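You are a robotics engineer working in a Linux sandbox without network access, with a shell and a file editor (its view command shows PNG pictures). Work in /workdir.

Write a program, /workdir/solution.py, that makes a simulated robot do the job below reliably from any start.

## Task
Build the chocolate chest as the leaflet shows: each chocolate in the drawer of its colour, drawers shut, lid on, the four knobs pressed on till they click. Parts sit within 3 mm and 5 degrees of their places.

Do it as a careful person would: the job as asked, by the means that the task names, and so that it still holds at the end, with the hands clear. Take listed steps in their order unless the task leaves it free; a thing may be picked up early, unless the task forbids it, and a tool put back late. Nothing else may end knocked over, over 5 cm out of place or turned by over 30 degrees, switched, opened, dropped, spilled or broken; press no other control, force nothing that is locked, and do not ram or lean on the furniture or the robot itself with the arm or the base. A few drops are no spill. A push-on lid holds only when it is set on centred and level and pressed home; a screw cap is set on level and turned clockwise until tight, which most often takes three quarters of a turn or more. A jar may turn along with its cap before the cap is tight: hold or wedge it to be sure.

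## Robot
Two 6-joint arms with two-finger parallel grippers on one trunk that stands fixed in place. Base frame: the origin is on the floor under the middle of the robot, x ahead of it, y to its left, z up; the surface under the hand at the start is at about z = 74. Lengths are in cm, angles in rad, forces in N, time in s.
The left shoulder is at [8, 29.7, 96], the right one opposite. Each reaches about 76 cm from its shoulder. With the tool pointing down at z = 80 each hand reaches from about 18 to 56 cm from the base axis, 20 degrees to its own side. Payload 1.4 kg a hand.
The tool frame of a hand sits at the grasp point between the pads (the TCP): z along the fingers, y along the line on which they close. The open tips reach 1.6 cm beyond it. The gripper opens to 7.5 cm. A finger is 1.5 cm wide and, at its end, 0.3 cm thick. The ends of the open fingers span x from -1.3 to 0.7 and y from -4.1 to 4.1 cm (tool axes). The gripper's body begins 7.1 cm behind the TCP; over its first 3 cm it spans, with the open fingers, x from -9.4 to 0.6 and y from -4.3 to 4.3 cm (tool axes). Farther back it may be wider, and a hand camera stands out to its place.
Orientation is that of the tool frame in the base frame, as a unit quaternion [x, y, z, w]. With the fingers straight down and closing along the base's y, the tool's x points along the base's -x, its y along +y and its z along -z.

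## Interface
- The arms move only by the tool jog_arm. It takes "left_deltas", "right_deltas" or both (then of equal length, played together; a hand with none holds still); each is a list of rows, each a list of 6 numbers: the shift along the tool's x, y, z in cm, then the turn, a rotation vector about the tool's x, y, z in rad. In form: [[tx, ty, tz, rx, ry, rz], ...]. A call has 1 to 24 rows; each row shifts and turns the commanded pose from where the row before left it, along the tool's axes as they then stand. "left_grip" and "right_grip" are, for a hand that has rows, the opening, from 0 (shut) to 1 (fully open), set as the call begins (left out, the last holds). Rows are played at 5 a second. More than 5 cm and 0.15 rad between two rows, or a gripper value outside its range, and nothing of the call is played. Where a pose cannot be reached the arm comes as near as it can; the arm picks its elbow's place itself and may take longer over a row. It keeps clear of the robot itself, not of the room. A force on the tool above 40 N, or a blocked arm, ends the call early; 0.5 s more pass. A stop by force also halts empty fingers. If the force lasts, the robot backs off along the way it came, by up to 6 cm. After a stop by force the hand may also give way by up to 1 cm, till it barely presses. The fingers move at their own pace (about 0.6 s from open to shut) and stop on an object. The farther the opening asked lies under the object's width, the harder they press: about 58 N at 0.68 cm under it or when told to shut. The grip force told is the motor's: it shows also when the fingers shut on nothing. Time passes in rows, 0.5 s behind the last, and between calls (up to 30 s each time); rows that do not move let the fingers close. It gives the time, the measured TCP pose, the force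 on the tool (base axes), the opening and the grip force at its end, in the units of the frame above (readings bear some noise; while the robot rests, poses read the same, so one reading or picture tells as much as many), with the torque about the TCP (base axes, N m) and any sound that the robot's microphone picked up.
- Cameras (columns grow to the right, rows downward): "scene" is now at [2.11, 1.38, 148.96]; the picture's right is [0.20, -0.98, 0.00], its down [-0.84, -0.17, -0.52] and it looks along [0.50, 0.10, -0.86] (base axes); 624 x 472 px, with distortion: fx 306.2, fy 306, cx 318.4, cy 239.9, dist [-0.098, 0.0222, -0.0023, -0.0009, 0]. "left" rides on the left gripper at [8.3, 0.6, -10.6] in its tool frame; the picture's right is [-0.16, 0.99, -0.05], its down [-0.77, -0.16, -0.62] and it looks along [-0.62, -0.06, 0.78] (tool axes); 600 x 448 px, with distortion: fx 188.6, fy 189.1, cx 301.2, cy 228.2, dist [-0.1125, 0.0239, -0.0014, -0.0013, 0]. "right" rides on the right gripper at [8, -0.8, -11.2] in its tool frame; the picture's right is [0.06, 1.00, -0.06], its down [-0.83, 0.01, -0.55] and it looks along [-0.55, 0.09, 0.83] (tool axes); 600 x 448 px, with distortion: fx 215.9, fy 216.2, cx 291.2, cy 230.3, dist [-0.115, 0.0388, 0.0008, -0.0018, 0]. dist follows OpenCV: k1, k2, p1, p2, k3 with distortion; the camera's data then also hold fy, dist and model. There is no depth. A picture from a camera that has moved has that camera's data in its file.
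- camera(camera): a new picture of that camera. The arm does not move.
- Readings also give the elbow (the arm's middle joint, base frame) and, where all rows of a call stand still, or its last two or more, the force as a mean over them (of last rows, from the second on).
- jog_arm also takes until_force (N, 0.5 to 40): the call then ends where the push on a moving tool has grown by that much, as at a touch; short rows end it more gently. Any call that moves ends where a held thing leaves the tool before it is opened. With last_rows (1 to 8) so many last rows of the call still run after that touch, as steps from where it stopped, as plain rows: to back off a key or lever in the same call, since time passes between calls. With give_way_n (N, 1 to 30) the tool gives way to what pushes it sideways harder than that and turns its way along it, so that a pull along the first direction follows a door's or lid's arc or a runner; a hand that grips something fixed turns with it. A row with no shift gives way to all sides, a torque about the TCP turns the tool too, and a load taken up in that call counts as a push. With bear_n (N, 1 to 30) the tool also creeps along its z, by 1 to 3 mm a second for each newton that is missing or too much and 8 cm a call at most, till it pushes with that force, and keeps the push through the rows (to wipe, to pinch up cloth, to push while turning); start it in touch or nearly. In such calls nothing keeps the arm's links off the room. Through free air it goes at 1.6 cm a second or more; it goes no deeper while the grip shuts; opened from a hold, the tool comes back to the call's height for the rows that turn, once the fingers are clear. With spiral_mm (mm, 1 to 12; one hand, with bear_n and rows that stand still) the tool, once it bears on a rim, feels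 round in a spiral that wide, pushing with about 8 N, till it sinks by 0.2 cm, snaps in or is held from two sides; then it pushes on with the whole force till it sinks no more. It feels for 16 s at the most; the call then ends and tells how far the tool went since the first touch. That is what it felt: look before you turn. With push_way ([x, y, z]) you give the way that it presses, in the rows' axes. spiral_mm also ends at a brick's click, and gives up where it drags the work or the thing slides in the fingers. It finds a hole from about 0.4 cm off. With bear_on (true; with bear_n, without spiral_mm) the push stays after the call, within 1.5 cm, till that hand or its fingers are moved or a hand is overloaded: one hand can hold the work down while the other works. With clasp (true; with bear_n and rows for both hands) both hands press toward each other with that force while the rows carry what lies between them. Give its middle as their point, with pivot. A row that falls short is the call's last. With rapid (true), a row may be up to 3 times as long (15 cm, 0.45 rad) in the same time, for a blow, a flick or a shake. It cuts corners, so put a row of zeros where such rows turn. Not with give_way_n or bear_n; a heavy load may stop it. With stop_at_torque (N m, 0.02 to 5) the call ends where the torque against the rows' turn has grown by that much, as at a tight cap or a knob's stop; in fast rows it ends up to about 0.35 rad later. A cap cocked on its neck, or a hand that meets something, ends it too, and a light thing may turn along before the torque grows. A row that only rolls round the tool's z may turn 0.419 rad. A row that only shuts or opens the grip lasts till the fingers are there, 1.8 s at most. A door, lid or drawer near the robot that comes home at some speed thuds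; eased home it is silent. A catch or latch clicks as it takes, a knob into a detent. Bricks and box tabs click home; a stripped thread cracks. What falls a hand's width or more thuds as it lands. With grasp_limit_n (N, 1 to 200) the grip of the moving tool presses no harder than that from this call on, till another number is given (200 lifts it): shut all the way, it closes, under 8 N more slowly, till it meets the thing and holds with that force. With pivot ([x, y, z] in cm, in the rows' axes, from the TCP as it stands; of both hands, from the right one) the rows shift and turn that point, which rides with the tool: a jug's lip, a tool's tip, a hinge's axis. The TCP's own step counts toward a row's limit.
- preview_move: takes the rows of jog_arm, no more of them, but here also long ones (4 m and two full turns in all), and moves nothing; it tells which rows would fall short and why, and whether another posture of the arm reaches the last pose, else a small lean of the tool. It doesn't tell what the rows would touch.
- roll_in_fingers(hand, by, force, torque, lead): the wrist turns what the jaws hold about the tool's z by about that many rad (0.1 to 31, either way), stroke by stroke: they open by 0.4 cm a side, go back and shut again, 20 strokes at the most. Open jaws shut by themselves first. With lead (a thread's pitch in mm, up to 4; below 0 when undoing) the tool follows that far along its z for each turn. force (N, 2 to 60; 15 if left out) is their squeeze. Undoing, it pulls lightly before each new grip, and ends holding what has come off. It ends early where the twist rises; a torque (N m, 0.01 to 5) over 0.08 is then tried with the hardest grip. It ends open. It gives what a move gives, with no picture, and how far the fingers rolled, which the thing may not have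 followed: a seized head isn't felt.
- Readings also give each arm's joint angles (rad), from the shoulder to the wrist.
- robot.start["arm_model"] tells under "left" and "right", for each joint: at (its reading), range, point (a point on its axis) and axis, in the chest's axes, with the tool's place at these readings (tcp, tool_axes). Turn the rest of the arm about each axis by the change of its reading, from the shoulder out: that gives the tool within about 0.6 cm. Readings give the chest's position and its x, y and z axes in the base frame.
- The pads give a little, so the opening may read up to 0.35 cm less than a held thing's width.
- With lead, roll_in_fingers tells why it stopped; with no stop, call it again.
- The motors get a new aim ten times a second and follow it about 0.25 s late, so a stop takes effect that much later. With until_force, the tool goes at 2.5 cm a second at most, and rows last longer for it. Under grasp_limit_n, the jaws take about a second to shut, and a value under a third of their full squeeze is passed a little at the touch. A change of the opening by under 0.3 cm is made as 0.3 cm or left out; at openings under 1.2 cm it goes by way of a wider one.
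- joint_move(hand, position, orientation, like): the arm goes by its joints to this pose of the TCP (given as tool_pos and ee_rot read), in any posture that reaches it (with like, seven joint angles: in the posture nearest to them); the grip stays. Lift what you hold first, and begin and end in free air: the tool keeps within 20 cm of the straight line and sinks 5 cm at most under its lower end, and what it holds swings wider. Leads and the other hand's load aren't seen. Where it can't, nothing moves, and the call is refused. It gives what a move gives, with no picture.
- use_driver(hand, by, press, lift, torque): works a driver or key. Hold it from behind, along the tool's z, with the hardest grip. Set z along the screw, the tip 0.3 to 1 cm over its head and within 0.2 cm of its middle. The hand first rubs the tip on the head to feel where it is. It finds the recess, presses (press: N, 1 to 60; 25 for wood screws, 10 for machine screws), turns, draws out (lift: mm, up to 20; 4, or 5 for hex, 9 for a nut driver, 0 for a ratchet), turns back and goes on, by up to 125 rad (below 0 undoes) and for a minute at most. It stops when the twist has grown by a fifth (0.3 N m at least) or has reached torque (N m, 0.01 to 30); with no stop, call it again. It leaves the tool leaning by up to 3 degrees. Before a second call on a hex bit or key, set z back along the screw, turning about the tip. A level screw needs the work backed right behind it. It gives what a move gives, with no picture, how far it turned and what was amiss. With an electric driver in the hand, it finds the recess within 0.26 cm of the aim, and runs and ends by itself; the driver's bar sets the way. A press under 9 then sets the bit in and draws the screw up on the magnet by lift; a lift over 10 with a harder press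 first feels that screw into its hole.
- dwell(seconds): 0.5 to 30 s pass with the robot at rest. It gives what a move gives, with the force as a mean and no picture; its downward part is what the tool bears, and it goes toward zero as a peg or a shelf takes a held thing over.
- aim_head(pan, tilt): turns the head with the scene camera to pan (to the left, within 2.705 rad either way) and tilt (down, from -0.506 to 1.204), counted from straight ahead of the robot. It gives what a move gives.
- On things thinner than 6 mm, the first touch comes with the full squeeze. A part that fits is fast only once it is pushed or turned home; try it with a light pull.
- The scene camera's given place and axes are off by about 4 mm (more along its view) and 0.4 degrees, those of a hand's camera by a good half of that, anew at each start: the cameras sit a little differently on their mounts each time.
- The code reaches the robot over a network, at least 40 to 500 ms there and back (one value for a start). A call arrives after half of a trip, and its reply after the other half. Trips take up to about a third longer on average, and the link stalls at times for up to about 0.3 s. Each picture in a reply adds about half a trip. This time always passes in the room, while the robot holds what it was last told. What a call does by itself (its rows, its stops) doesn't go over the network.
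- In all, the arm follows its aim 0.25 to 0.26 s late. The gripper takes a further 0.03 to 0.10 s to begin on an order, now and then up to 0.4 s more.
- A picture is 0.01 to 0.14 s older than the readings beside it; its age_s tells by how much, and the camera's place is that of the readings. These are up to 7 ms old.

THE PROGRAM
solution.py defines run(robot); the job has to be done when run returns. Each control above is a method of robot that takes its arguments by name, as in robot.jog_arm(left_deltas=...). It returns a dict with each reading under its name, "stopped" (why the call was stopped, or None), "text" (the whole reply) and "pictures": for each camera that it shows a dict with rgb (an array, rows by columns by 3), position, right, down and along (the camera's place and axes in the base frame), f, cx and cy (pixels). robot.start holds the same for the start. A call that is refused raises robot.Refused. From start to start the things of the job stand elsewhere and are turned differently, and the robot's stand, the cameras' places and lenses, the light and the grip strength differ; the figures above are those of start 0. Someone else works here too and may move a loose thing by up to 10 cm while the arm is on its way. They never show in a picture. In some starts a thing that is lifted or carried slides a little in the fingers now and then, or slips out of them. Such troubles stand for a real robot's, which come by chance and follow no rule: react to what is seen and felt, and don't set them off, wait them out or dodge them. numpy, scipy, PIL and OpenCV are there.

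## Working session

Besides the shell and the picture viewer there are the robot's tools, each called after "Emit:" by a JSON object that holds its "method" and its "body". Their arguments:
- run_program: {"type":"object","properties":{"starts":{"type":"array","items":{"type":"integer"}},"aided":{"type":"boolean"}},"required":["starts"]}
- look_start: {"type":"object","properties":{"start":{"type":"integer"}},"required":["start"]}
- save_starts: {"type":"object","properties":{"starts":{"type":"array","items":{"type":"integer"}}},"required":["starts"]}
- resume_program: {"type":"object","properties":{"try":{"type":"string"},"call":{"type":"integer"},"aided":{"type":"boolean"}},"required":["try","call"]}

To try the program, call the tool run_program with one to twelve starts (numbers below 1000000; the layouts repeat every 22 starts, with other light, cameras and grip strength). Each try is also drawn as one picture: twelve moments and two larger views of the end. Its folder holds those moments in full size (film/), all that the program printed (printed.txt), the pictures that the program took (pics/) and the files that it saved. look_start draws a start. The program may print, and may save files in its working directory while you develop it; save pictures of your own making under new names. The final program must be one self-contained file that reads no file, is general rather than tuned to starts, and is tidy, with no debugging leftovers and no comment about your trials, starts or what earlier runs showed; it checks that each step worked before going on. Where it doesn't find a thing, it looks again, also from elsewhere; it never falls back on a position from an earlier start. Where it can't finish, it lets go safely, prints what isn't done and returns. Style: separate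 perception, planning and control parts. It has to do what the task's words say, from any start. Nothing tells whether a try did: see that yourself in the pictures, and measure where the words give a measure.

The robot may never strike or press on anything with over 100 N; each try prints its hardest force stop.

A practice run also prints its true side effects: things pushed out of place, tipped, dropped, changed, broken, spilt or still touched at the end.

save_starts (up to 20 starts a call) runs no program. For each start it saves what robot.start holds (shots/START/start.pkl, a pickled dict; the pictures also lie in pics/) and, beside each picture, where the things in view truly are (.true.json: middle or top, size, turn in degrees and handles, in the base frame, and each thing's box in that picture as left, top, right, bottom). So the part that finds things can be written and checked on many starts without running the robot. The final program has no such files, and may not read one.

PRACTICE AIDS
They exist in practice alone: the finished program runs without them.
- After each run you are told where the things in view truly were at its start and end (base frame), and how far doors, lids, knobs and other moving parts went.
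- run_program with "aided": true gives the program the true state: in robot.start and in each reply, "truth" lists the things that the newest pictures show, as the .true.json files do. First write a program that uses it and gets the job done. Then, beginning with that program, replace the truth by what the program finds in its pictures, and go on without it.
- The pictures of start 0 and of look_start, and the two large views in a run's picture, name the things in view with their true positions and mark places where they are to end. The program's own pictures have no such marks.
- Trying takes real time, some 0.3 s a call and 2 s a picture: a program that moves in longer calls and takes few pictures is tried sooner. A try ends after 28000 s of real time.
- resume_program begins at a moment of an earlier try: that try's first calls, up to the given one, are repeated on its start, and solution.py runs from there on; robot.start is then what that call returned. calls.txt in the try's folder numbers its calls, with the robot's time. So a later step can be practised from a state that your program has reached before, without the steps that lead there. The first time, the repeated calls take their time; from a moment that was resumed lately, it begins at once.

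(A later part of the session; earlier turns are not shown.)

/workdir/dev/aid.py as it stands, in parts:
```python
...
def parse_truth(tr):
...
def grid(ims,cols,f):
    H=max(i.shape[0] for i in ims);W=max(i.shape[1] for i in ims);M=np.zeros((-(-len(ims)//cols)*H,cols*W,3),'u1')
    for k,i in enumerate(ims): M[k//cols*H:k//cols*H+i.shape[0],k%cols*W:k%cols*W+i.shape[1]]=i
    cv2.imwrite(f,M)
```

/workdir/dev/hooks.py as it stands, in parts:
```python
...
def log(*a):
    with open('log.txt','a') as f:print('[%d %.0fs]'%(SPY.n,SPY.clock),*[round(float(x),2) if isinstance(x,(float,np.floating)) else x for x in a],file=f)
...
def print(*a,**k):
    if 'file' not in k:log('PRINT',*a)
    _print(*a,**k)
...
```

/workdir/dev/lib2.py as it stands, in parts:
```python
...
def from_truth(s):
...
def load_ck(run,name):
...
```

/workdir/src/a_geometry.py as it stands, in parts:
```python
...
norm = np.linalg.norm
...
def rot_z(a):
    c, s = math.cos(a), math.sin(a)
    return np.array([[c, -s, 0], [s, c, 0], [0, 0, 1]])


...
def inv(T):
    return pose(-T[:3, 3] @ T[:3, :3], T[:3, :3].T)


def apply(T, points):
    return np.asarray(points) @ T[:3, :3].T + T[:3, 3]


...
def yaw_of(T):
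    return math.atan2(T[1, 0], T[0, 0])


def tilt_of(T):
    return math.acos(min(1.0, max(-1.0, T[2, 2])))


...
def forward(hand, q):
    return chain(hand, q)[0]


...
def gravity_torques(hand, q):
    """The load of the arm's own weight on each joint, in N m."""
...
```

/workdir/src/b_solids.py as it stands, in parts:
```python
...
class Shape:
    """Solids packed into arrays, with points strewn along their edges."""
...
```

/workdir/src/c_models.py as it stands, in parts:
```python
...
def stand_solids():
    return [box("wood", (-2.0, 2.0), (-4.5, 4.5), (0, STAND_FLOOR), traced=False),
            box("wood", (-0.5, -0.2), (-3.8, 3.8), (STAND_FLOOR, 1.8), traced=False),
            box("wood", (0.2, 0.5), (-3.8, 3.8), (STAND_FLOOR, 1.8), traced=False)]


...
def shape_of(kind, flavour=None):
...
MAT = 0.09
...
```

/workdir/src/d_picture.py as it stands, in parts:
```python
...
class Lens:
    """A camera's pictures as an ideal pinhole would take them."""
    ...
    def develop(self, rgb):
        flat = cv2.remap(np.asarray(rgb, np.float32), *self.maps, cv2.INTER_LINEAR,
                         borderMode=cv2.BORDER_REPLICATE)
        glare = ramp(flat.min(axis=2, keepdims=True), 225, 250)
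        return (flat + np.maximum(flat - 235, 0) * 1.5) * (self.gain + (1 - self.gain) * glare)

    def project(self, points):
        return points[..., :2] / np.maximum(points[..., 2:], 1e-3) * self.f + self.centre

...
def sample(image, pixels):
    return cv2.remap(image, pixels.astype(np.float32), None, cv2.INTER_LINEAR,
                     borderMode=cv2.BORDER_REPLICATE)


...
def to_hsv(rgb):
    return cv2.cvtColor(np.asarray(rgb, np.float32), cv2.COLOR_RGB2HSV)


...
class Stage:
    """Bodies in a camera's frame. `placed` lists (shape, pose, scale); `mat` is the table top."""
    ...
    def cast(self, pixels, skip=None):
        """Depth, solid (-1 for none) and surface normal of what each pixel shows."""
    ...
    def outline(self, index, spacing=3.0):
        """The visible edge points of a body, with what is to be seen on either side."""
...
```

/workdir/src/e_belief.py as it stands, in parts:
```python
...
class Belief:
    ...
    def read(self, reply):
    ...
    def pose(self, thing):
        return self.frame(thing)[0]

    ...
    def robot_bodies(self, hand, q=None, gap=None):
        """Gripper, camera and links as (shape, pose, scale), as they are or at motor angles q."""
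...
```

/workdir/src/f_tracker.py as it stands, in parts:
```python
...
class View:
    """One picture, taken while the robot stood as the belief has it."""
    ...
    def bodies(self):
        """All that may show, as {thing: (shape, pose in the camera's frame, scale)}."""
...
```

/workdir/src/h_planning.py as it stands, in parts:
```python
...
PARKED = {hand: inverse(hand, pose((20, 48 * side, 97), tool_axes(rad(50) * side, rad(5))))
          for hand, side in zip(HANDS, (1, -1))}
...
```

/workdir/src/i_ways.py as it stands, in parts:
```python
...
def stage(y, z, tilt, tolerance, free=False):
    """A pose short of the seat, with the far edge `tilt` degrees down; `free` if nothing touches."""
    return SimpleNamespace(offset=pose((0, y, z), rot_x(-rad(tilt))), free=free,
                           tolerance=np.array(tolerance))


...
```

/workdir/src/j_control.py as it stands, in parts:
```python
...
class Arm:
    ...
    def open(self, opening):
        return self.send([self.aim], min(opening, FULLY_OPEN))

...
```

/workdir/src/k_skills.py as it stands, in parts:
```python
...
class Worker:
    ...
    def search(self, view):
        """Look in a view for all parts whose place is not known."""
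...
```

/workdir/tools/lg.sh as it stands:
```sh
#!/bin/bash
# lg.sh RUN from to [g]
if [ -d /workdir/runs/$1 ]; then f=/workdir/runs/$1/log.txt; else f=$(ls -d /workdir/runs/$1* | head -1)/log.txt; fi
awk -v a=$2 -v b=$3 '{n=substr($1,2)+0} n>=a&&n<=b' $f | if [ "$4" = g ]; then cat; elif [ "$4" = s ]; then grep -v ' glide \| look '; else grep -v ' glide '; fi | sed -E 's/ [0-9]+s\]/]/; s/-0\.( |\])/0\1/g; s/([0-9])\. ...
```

View /tmp/ov.png

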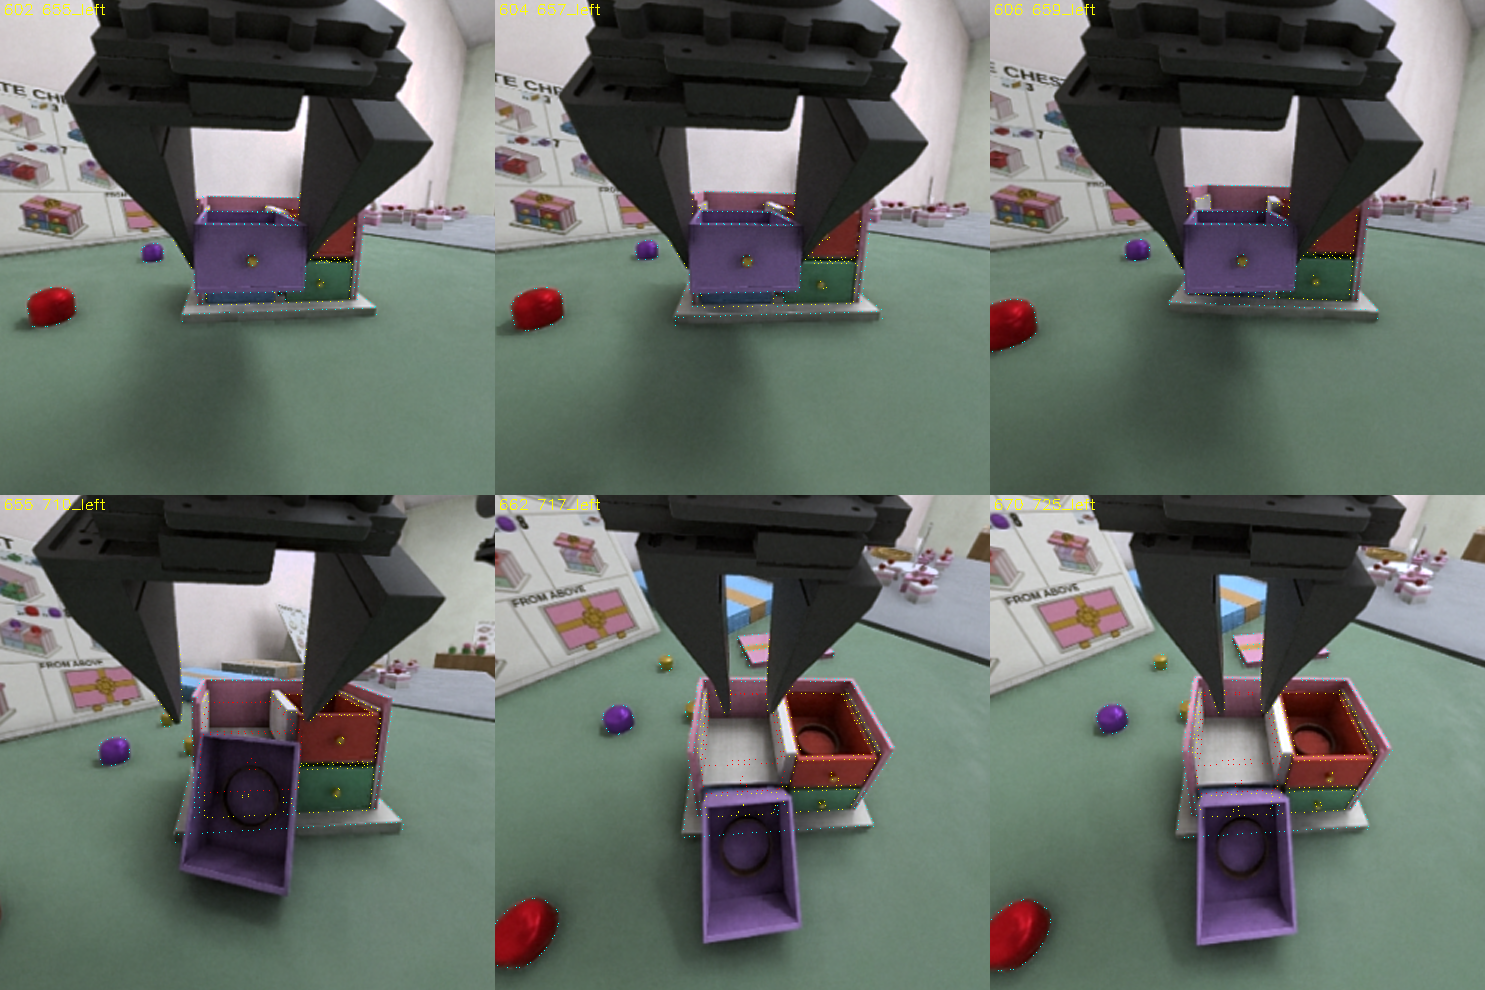

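```bash
cd /workdir; cat > tools/st.py <<'E'
import sys,glob,re,collections,numpy as np
D=collections.defaultdict(list)
for f in [f for r in sys.argv[1:] for f in glob.glob('/workdir/runs/%s*/log.txt'%r)]:
    for l in open(f):
        m=re.search(r'STEER (?:\w+ )?(\w+) \[(.*?)\] (\w+) \[(.*?)\] \[(.*?)\]',l)
        if m:D[m[1],' '.join(m[2].split())].append([m[3]=='True',*map(float,m[4].split())])
for k,v in sorted(D.items(),key=lambda kv:kv[0][0]):
    v=np.array(v);ok=v[v[:,0]>0,1:]
    print(*k,'%d/%d'%(v[:,0].sum(),len(v)),ok.mean(0).round(1),ok.std(0).round(1))
E
python3 tools/st.py 038; for s in 1 4 10; do grep -h "PICK\|left the tool" runs/038_start$s/log.txt | head -5 | cut -c1-50; done
cat > /tmp/w.py <<'E'
exec(open('/workdir/dev/lib2.py').read())
f=sorted(glob.glob('runs/038_start6/pics/*scene.json'))[1];shot=json.load(open(f));shot['rgb']=cv2.imread(f[:-4]+'png')[...,::-1];shot.setdefault('f',shot.get('fx'))
S=[from_truth(s) for s in range(22)]
for q in [PARKED['left'],[.3,-.7,.3,-.5,0,0],[.5,-.9,.3,-.3,0,0],[.5,-.9,.5,-.2,0,0],[.35,-.8,.2,-.3,0,0],[.45,-1.0,.35,-.2,0,0]]:
    q=np.array(q);hid=0
    for B,P in S:
        B.arms['left'].q=q;B.arms['right'].q=q*[-1,1,1,1,1,1];v=View(B,'scene',Lens(shot),shot);pl=v.bodies()
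        st=v.stage([b for k,b in pl.items() if not isinstance(k,Part)])
        for k,p in P.items():
            sh,T,sc=pl[p];hid+=(st.cast(v.lens.project(apply(T,sh.skin[::9]*sc)))[1]>=0).mean()>0.05
    pts=np.vstack([apply(T,sh.skin) for sh,T,_ in B.robot_bodies('left')])
    print(q,forward('left',q)[:3,3],'hidden',hid,pts.min(0),pts.max(0),gravity_torques('left',q))
E
python3 /tmp/w.py
```

```text
chocolate -0.2 3.4 22/22 [ 0.1 -0.1  0.1] [0.5 0.8 1.4]
chocolate -0.2 1.2 22/22 [ 0.  -0.3  0.2] [0.4 0.4 0.8]
chocolate -0.2 0.45 20/22 [-0.   0.5  0.4] [0.6 0.7 1. ]
chocolate 0.15 0.2 20/20 [ 0.  -0.5  0.4] [0.8 1.4 1.2]
divider -0.3 4.1 12/12 [-0.   0.   0.3] [0.2 0.4 0.5]
divider -0.3 2.9 12/12 [0.  0.1 0.3] [0.4 0.8 1.5]
divider -0.25 0.6 11/12 [0.2 0.1 0.4] [0.3 0.7 0.8]
divider 0.1 0.5 11/11 [ 0.1 -1.4 -0.5] [0.3 0.4 0.8]
divider 0.1 -0.2 7/11 [0.2 0.2 2.6] [0.5 0.5 1.6]
drawer -7.3 0.35 24/24 [-0.  -0.  -0.3] [0.3 0.7 0.6]
drawer -5.8 0.25 23/24 [-0.  -0.1 -0.1] [0.9 1.4 1.1]
drawer -2.6 0.05 22/23 [-0.1 -0.4  0.2] [0.6 1.2 1.1]
knob 0. 0.85 13/13 [-0.   0.1  0.1] [0.2 0.7 0.3]
knob 0. -0.1 9/13 [ 0.1 -2.1 -1. ] [0.4 1.1 0.4]
lid 0.4 1.8 3/3 [-0.1  0.1  0.5] [0.2 0.4 0.4]
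lid 0.4 0.85 3/3 [-0.1  0.1  1.5] [0.4 0.6 0.2]
lid -0.2 0.8 3/3 [ 0.3  1.7 -0.9] [0.2 0.7 0.8]
lid -0.15 -0.25 3/3 [-0.3  1.3  3.1] [0.2 0.2 0.4]
shelf -0.35 5.55 35/35 [-0.1 -0.1 -0.4] [0.2 0.6 0.9]
shelf -0.35 4.4 33/35 [-0.   0.1 -0.3] [0.3 1.2 1.5]
shelf 0.15 4.35 31/33 [-0.  -1.2 -1. ] [0.3 0.6 0.9]
shelf 0.15 3.2 31/31 [ 0.  -1.1 -0.1] [0.3 0.3 1.2]
shelf 0. -0.2 4/31 [-0.4  0.5  2.9] [0.4 0.1 0.4]
[42 84s] PICK green drawer left sides [ 0.  -2.5  
[59 117s] STOP stopped in row 3 (left hand): the h
[70 138s] PICK green drawer left sides [ 0.  -2.5 
[93 174s] PICK knob right round [0.   0.   1.65] 3
[116 215s] PICK carcass left wall [-6.31  1.    7.
[41 73s] PICK shelf right middle [ 0.  -1.2  2.4] 
[62 105s] PICK knob right round [0.   0.   1.65] 3
[76 125s] STOP stopped in row 5 (right hand): the 
[85 144s] PICK blue chocolate right round [0.   0.
[109 183s] PICK carcass left wall [-6.31 -1.2   7.
[41 71s] PICK purple chocolate right round [0.   0
[64 102s] PICK carcass left wall [-3.    3.66  7.9
[83 129s] STOP stopped in row 5 (left hand): the h
[91 141s] PICK blue chocolate left round [0.   0. 
[114 177s] PICK carcass right wall [6.31 1.   7.9 
[ 0.91 -0.08  0.36 -0.37 -0.   -0.03] [20. 48. 97.] hidden 4 [-0.79 23.78 91.95] [ 30.18  58.48 127.78] [ 0.    4.68  5.36  0.06 -0.   -0.  ]
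[ 0.3 -0.7  0.3 -0.5  0.   0. ] [ 26.36  36.3  112.88] hidden 8 [-14.73  19.48  89.95] [ 29.05  42.18 137.63] [ 0.   -0.08  5.42  1.17 -0.    0.  ]
[ 0.5 -0.9  0.3 -0.3  0.   0. ] [ 18.5   36.83 112.81] hidden 1 [-16.99  14.72  89.77] [ 21.91  42.27 137.51] [ 0.   -1.98  4.7   1.17 -0.    0.  ]
[ 0.5 -0.9  0.5 -0.2  0.   0. ] [ 16.08  35.51 105.16] hidden 7 [-16.91  14.64  89.77] [ 22.25  42.59 133.69] [ 0.   -1.62  5.06  0.81 -0.    0.  ]
[ 0.35 -0.8   0.2  -0.3   0.    0.  ] [ 21.01  35.48 114.79] hidden 3 [-16.55  18.08  89.83] [ 23.88  41.28 139.51] [ 0.   -1.41  4.7   1.17 -0.    0.  ]
[ 0.45 -1.    0.35 -0.2   0.    0.  ] [ 15.73  34.7  110.7 ] hidden 7 [-18.78  14.97  89.77] [ 19.47  40.53 136.12] [ 0.   -2.73  4.45  1.11  0.   -0.  ]
```

```bash
cd /workdir; sed -i 's/^for q in \[PARKED.*/for q in [[.6,-.75,.15,-.3,0,0],[.65,-.85,.25,-.3,0,0],[.7,-.8,.25,-.15,0,0],[.7,-.7,.1,-.1,0,0],[.6,-.6,0,-.1,0,0]]:/' /tmp/w.py; python3 /tmp/w.py
cat > /tmp/s.py <<'E'
exec(open('/workdir/dev/lib2.py').read())
def picture(run,c):
    d=pickle.load(open(run+'/ov/%03d.pkl'%c,'rb'));cam,gain,told,mat,gap,items=d[:6]
    js={f:json.load(open(f)) for f in glob.glob(run+'/pics/*%s.json'%cam) if c<=int(os.path.basename(f).split('_')[0])<c*1.3+20}
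    f=min([f for f in js if norm(np.array(js[f]['position'])-told[:3,3])<0.05],key=lambda f:abs(int(cv2.imread(f[:-4]+'png').sum(dtype='i8'))-d[6]))
    shot=dict(js[f]);shot['rgb']=cv2.imread(f[:-4]+'png')[...,::-1];shot.setdefault('f',shot.get('fx'))
    L=Lens(shot);L.gain=gain;return L,L.develop(shot['rgb']),mat,items
E
cat /tmp/s.py | tail -n +2 >> dev/lib2.py
cat > /tmp/s.py <<'E'
exec(open('/workdir/dev/lib2.py').read())
import re
ims=[]
for s in (0,1,3,4,5,6,9,11):
    run='runs/038_start%d'%s;L=open(run+'/log.txt').read().split('PICK divider')[1]
    c=int(re.findall(r'\[(\d+) \d+s\] look',L)[0]);lens,img,mat,items=picture(run,c)
    T,k=[(T,k) for n,T,k,*_ in items if n==('divider',None)][0]
    loc=inv(mat)@T;print(s,k,loc[2,3]+MAT,math.degrees(tilt_of(loc)));S=mat@pose((*loc[:2,3],-MAT),rot_z(yaw_of(loc)))
    sol=stand_solids()
    for x in sol:x.traced=True
    st=Stage(lens,[(Shape(sol),S,k),(shape_of('divider'),T,k)],mat);z=3
    v=cv2.resize(np.clip(img[...,::-1],0,255).astype('u1'),None,fx=z,fy=z,interpolation=cv2.INTER_CUBIC)
    for i in (0,1):
        for u in st.outline(i,2).pixels:u=np.round((u+.5)*z-.5).astype(int);v[u[1]:u[1]+2,u[0]:u[0]+2]=(255,255,0)
    x0,y0=((lens.project(apply(S,Z*1.5))-62)*z).astype(int);ims.append(v[y0:y0+124*z,x0:x0+124*z][::-1,::-1])
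    print(to_hsv(sample(img,lens.project(apply(S,np.array([(1.2,0,.65),(-1.2,0,.65)])*k))[None])))
grid(ims,4,'/tmp/ov.png')
E
python3 /tmp/s.py | tr -d '\n'
```

```text
[ 0.6  -0.75  0.15 -0.3   0.    0.  ] [ 19.97  39.56 115.72] hidden 1 [-13.88  14.58  89.89] [ 23.66  44.7  140.44] [ 0.   -1.11  4.7   1.17  0.   -0.  ]
[ 0.65 -0.85  0.25 -0.3   0.    0.  ] [ 18.01  39.13 113.83] hidden 1 [-14.87  12.81  89.79] [ 21.85  44.1  138.53] [ 0.   -1.7   4.7   1.17 -0.    0.  ]
[ 0.7  -0.8   0.25 -0.15  0.    0.  ] [ 15.89  38.33 111.1 ] hidden 1 [-13.62  12.66  89.83] [ 21.54  44.6  138.39] [ 0.   -1.45  4.67  0.94 -0.    0.  ]
[ 0.7 -0.7  0.1 -0.1  0.   0. ] [ 16.66  38.98 113.76] hidden 1 [-12.16  13.94  89.95] [ 22.3   45.26 141.06] [ 0.   -1.02  4.48  0.94  0.   -0.  ]
[ 0.6 -0.6  0.  -0.1  0.   0. ] [ 19.24  39.06 115.36] hidden 1 [-11.36  16.32  90.14] [ 24.65  45.5  142.68] [ 0.   -0.34  4.48  0.94  0.   -0.  ]
0 0.9963489703510409 0.6854473345705562 1.7717555111915748[[[14.59  0.21 98.35]  [14.01  0.2  94.08]]]1 1.0438095971378503 0.6630541589482811 0.30994745365717025[[[ 42.48   0.31 108.36]  [ 42.81   0.32 113.63]]]3 0.9247381470436762 0.5734858171287859 1.8318739348398019[[[43.84  0.32 46.66]  [44.05  0.3  61.02]]]4 1.0476369998379886 0.6293489848317454 1.8093759020028168[[[27.43  0.24 75.79]  [30.03  0.24 63.21]]]5 0.9109638249545118 0.5745946960287506 0.9063938785205818[[[25.75  0.28 91.24]  [24.98  0.27 96.65]]]6 1.0247876556760072 0.6676006409526033 0.6025350810020565[[[ 22.93   0.28 127.03]  [ 33.87   0.51  91.8 ]]]9 0.9126927117368766 0.636815487377124 1.271782499567917[[[36.65  0.25 94.5 ]  [34.64  0.25 98.41]]]11 1.0355735306053477 0.6455989555414804 1.9195382235433138[[[ 26.33   0.19  89.89]  [ 19.34   0.15 104.77]]]
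```

View /tmp/ov.png

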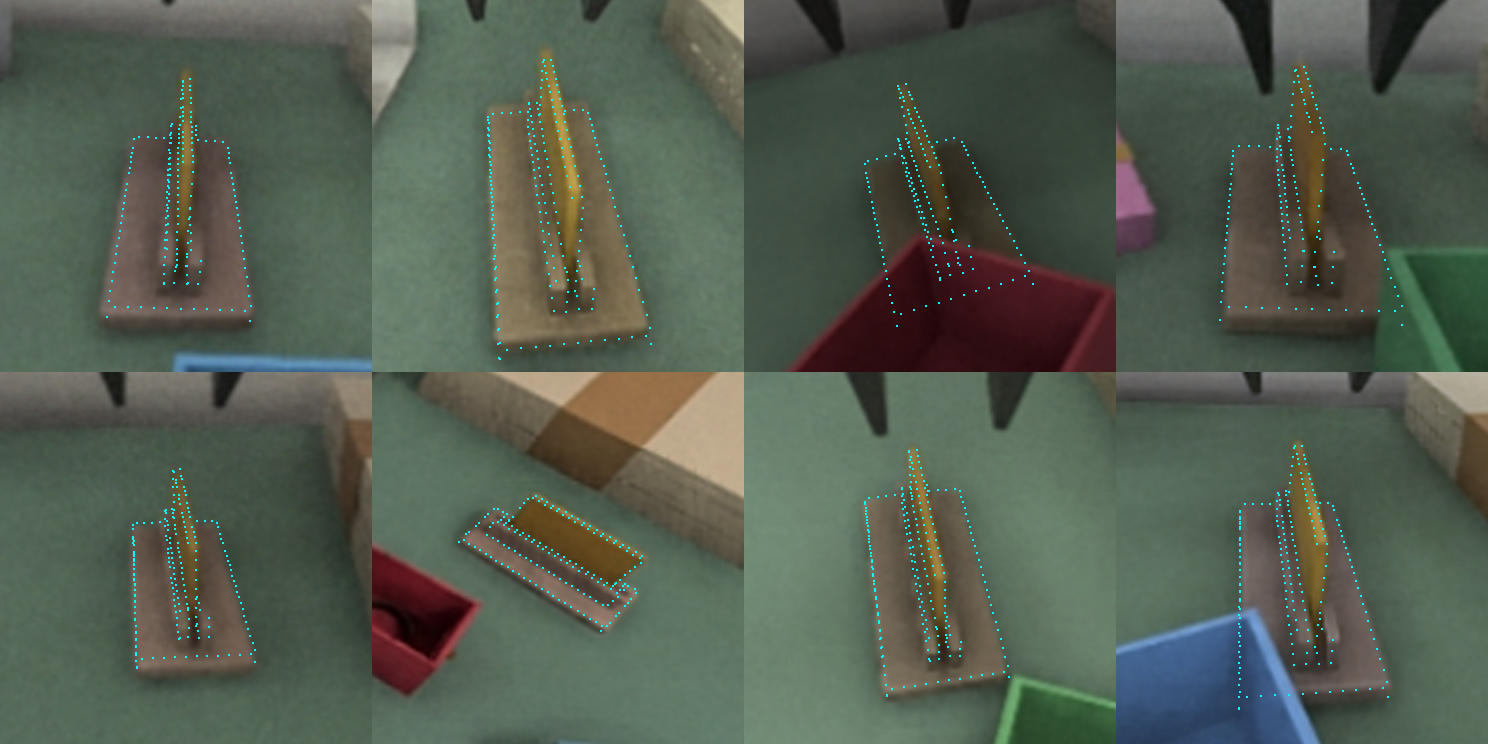

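```bash
cd /workdir; cat > /tmp/s.py <<'E'
exec(open('/workdir/dev/lib2.py').read())
B,P=from_truth(1);print({k:B.pose(p)[:2,3] for k,p in P.items() if k in('divider','shelf','red drawer')})
odd=[]
for s in os.listdir('shots'):
    for f in glob.glob('shots/%s/pics/*.true.json'%s):
        t=json.load(open(f))
        for k,T,t in parse_truth(t.get('things',t) if isinstance(t,dict) else t):
            if k=='knob' or 'choc' in k:odd.append((k[-4:],round(t['size'][2]/t['size'][0],1),round((t['foot_top_z'][1]-t['foot_top_z'][0])/t['size'][0],1)))
import collections;print(collections.Counter(odd));print(t)
E
python3 /tmp/s.py; grep -h "look l\|PICK" runs/038_start1/log.txt | head -8 | cut -c1-100;  tools/lg.sh 038_start11 679 690 | grep -v TEXT; python3 tools/ov.py 038_start11 2 530 1 $(tools/lg.sh 038_start11 679 690 | grep SURVEY | head -1 | tr -d '[]' | cut -d' ' -f1)
```

```text
{'divider': array([56.3, 41.4]), 'shelf': array([46.3, 45.7]), 'red drawer': array([56.54, 30.33])}
Counter({('knob', 1.1, 1.1): 573, ('late', 0.8, 0.8): 555, ('late', 0.8, 0.9): 12})
{'name': 'gold drawer knob', 'centre': [44.8, -9.9, 74.5], 'size': [1.6, 1.6, 1.7], 'yaw': 168.0, 'tilt': 0, 'foot_top_z': [73.7, 75.4], 'box': [136, 199, 146, 207]}
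[10 23s] look l [16.2  0.3 -4.6  8.2  0.6 -2.5] 7
[13 28s] look l [ 4.2 -2.9  6.1  0.1 -0.3  0.8] 6
[16 34s] look l [-0.2 -1.7  0.6  0.5  0.5 -0.5] 6
[19 39s] look l [-2.  -2.2  3.9 -0.6 -0.6 -1. ] 2
[22 45s] look l [-0.5  2.6  2.  -0.9 -0.1  0.7] 4
[42 84s] PICK green drawer left sides [ 0.  -2.5  1.7] 30 0 at [39. 17.] 77
[48 100s] look l [ 1.4  0.9  0.2 -0.1  0.4 -0.2] 7 | green drawer 1 0.97 0.98 1.00 [-0.7  0.2  0.   
[52 105s] look l [ 0.9  0.6 -0.7 -0.   0.2 -0. ] 7 | green drawer 1 0.85 0.98 1.00 [ 0.2  0.2  0.   
[682] SURVEY missing ['carcass']
[683] SURVEY missing ['carcass', 'knob', 'knob']
[686] look l [0 0.2 -0.1 -0.1 0 -0.1] 3
[689] look l [0.1 0.1 0 0 0 0] 4
```

View /tmp/ov.png

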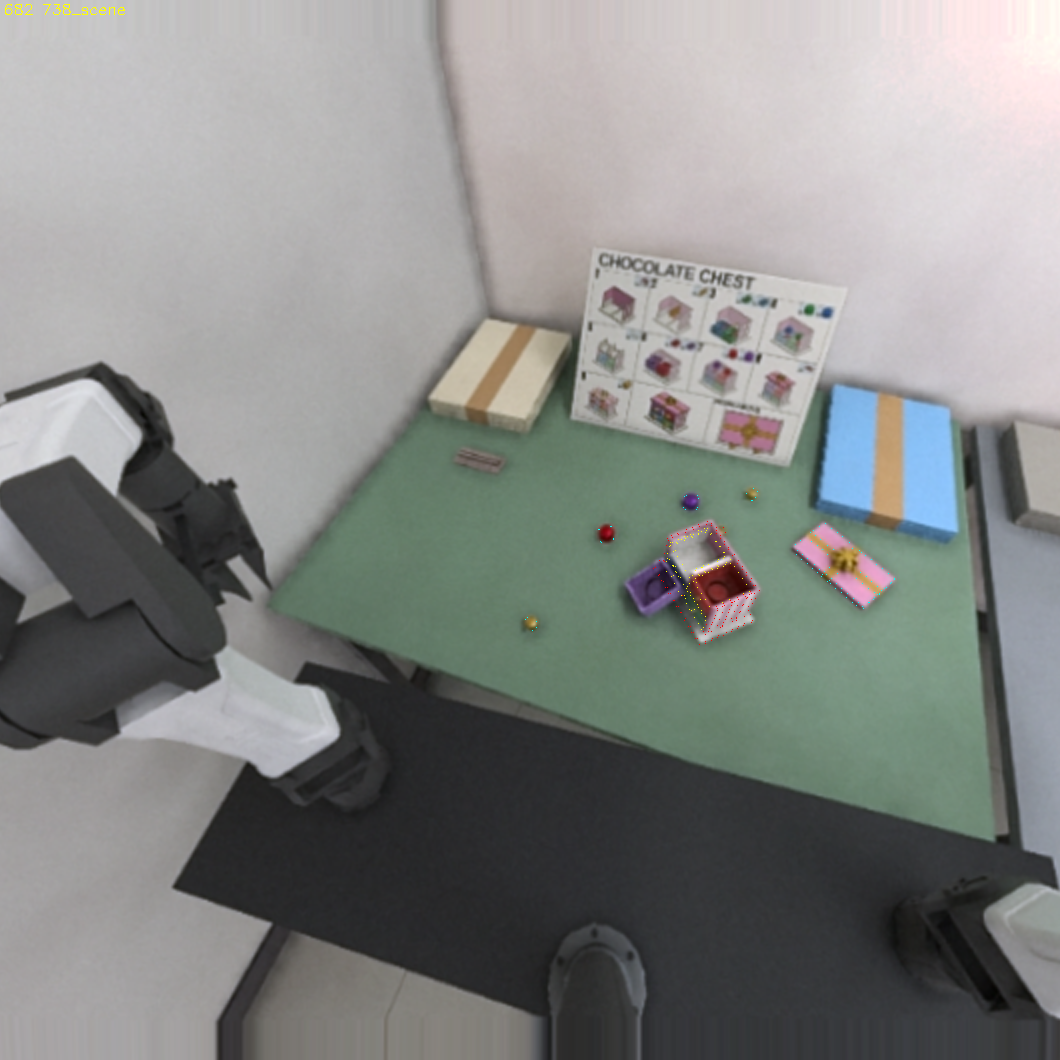

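```bash
cd /workdir; cat > /tmp/s.py <<'E'
import glob,re,numpy as np
for f in sorted(glob.glob('runs/038*/log.txt')):
    t=open(f).read().split(' PICK ')[1:];out=[]
    for x in t:
        h=x.split('\n')[0];m=re.search(r'look \w \[(.*?)\] (\d+) \| .*?\[(.*?)\]',x)
        if not m:continue
        a=np.array(m[1].split(),float);b=np.array(m[3].split(),float)
        if np.linalg.norm(a[:3])+np.linalg.norm(b[:3])>3.5:out.append('%s@%s %.0f+%.0f n%s'%(re.sub(r' (round|sides|wall|faces|middle).*','',h).replace('chocolate','c').replace('drawer','d'),re.search(r'at \[(.*?)\]',h)[1].replace('.','').replace('  ',' '),np.linalg.norm(a[:3]),np.linalg.norm(b[:3]),m[2]))
    print(f[9:16],len(t),'; '.join(out))
E
python3 /tmp/s.py; cat > /tmp/s.py <<'E'
exec(open('/workdir/dev/lib2.py').read())
np.set_printoptions(precision=1)
for s,n in ((0,'9'),(3,'4'),(4,'9'),(5,'4'),(6,'9'),(9,'4'),(11,'6')):
    B=load_ck('038_start%d'%s,n).belief
    print(s,*[np.round(B['left',k]*1000) for k in('offset','sag')],B['left','base']*([10]*3+[1000]*3))
E
python3 /tmp/s.py; tools/lg.sh 038_start1 66 144 | grep "look l\|PICK\|SET" | cut -c1-110
```

```text
start0/ 25 divider left@64 48 7+3 n3; purple d left@52 43 1+3 n5; knob left@70 20 1+5 n1
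start1/ 6 divider left@56 42 1+19 n1; divider left@56 42 1+18 n1
start10 5 
start11 16 divider left@62 40 7+6 n3; divider left@63 41 2+3 n3
start3/ 13 divider left@50 62 1+3 n2
start4/ 21 divider left@64 43 2+3 n3; purple c right@56 -7 2+6 n2
start5/ 12 divider left@58 48 2+4 n2
start6/ 24 
start8/ 5 
start9/ 9 divider left@45 60 0+4 n4
0 [-12.  -7.   2. -82.  24.  40.] [0. 1. 1. 1. 0. 1.] [-14.9   7.2   0.6  -3.1  -0.2   0. ]
3 [-4.  6.  5. 46. -5. -4.] [ 0.  1. -0.  5.  3. -0.] [ 13.5   6.   -3.5  -0.3 -13.7   0. ]
4 [ 20.  13.   4.  15. -79.  20.] [ 0.  1.  0.  3.  4. -0.] [  3.4   8.8  -2.3   4.  -14.9   0. ]
5 [-5. 12.  1. 56. 11. 16.] [0. 1. 1. 5. 3. 1.] [ 14.1  -0.8  -0.9   3.6 -14.1   0. ]
6 [  6.  14.   1. -25.  -9.  22.] [ 0.  1.  1.  3.  3. -0.] [ -1.7   1.3  -1.1  -2.3 -17.    0. ]
9 [ -7.   4.  15. -38.   5. -81.] [ 0.  1. -0.  2.  3. -1.] [ -3.   -0.6   3.4  -2.  -14.8   0. ]
11 [-2. 17. -0. 52. 38. 42.] [0. 1. 1. 5. 3. 1.] [ 11.2   1.9  -4.9  -4.  -24.3   0. ]
[70] look l [1 -0.6 0.2 0 0.3 0] 7 | green drawer 1 0.83 0.99 1.00 [-0.1 -0.2 0 0 0 1.3]
[70] PICK green drawer left sides [0 -2.5 1.7] 30 0 at [39 17] 76
[73] look l [-0.2 0.7 1.2 -0.3 0 -0.1] 7 | green drawer 1 0.96 0.99 1.00 [0.2 0 0 0 0 0]
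[77] look l [0.1 0.1 -0.4 0.1 0.1 -0.1] 7 | green drawer 1 0.95 0.98 1.00 [0.1 0 0 0 0 0]
[82] look l [-0.2 0.1 0.5 -0.1 0.1 -0.2] 4 | green drawer 1 0.91 0.97 1.00 [0.2 0.3 -0.8 0 -0.1 -0.1]
[82] SETDOWN green drawer [32 36] 30
[87] look l [-0.1 0.4 0.2 0.2 0.2 0.3] 5 | green drawer 1 0.81 0.99 1.00 [0 -0.1 0 0.1 0 0]
[93] look l [0.8 -0.4 0.3 0 0.1 0.3] 5 | green drawer 1 0.83 0.98 1.00 [0 -0.1 0 0 0 -0.5]
[93] PICK knob right round [0 0 1.65] 35 0 at [43 -6] 1
[108] SETDOWN knob [28 20] 30
[116] PICK carcass left wall [-6.31 1 7.9] 42 0 at [52 8] -99
[122] look l [1.3 -0.4 0.3 0.1 0.2 0.1] 5 | carcass 1 0.81 0.95 0.95 [0 -0.2 0 0 0 0]
[126] look l [1.4 -0.4 0.1 0.1 0.2 0.1] 5 | carcass 1 0.75 0.96 0.95 [0 -0.1 0 0 0 0]
[131] look l [0.3 -1.1 -0.3 0.2 0.1 0] 4 | carcass 1 0.74 0.95 0.99 [-0.2 0.1 -0.6 0 0.1 0]
[131] SETDOWN carcass [44 3] -126
[135] look l [1.5 -1 -0.4 0.2 0.2 0.2] 4 | carcass 1 0.78 0.95 0.99 [-0.1 0.1 -0.1 0.1 0 0]
[143] look l [0.2 -0.5 1.2 -0.2 0.1 0.2] 5 | carcass 1 0.73 0.94 0.89 [-0.3 0.1 0 0 0 -0.1]
[143] PICK divider left faces [0 0 2.7] 30 0 at [56 42] 0
```

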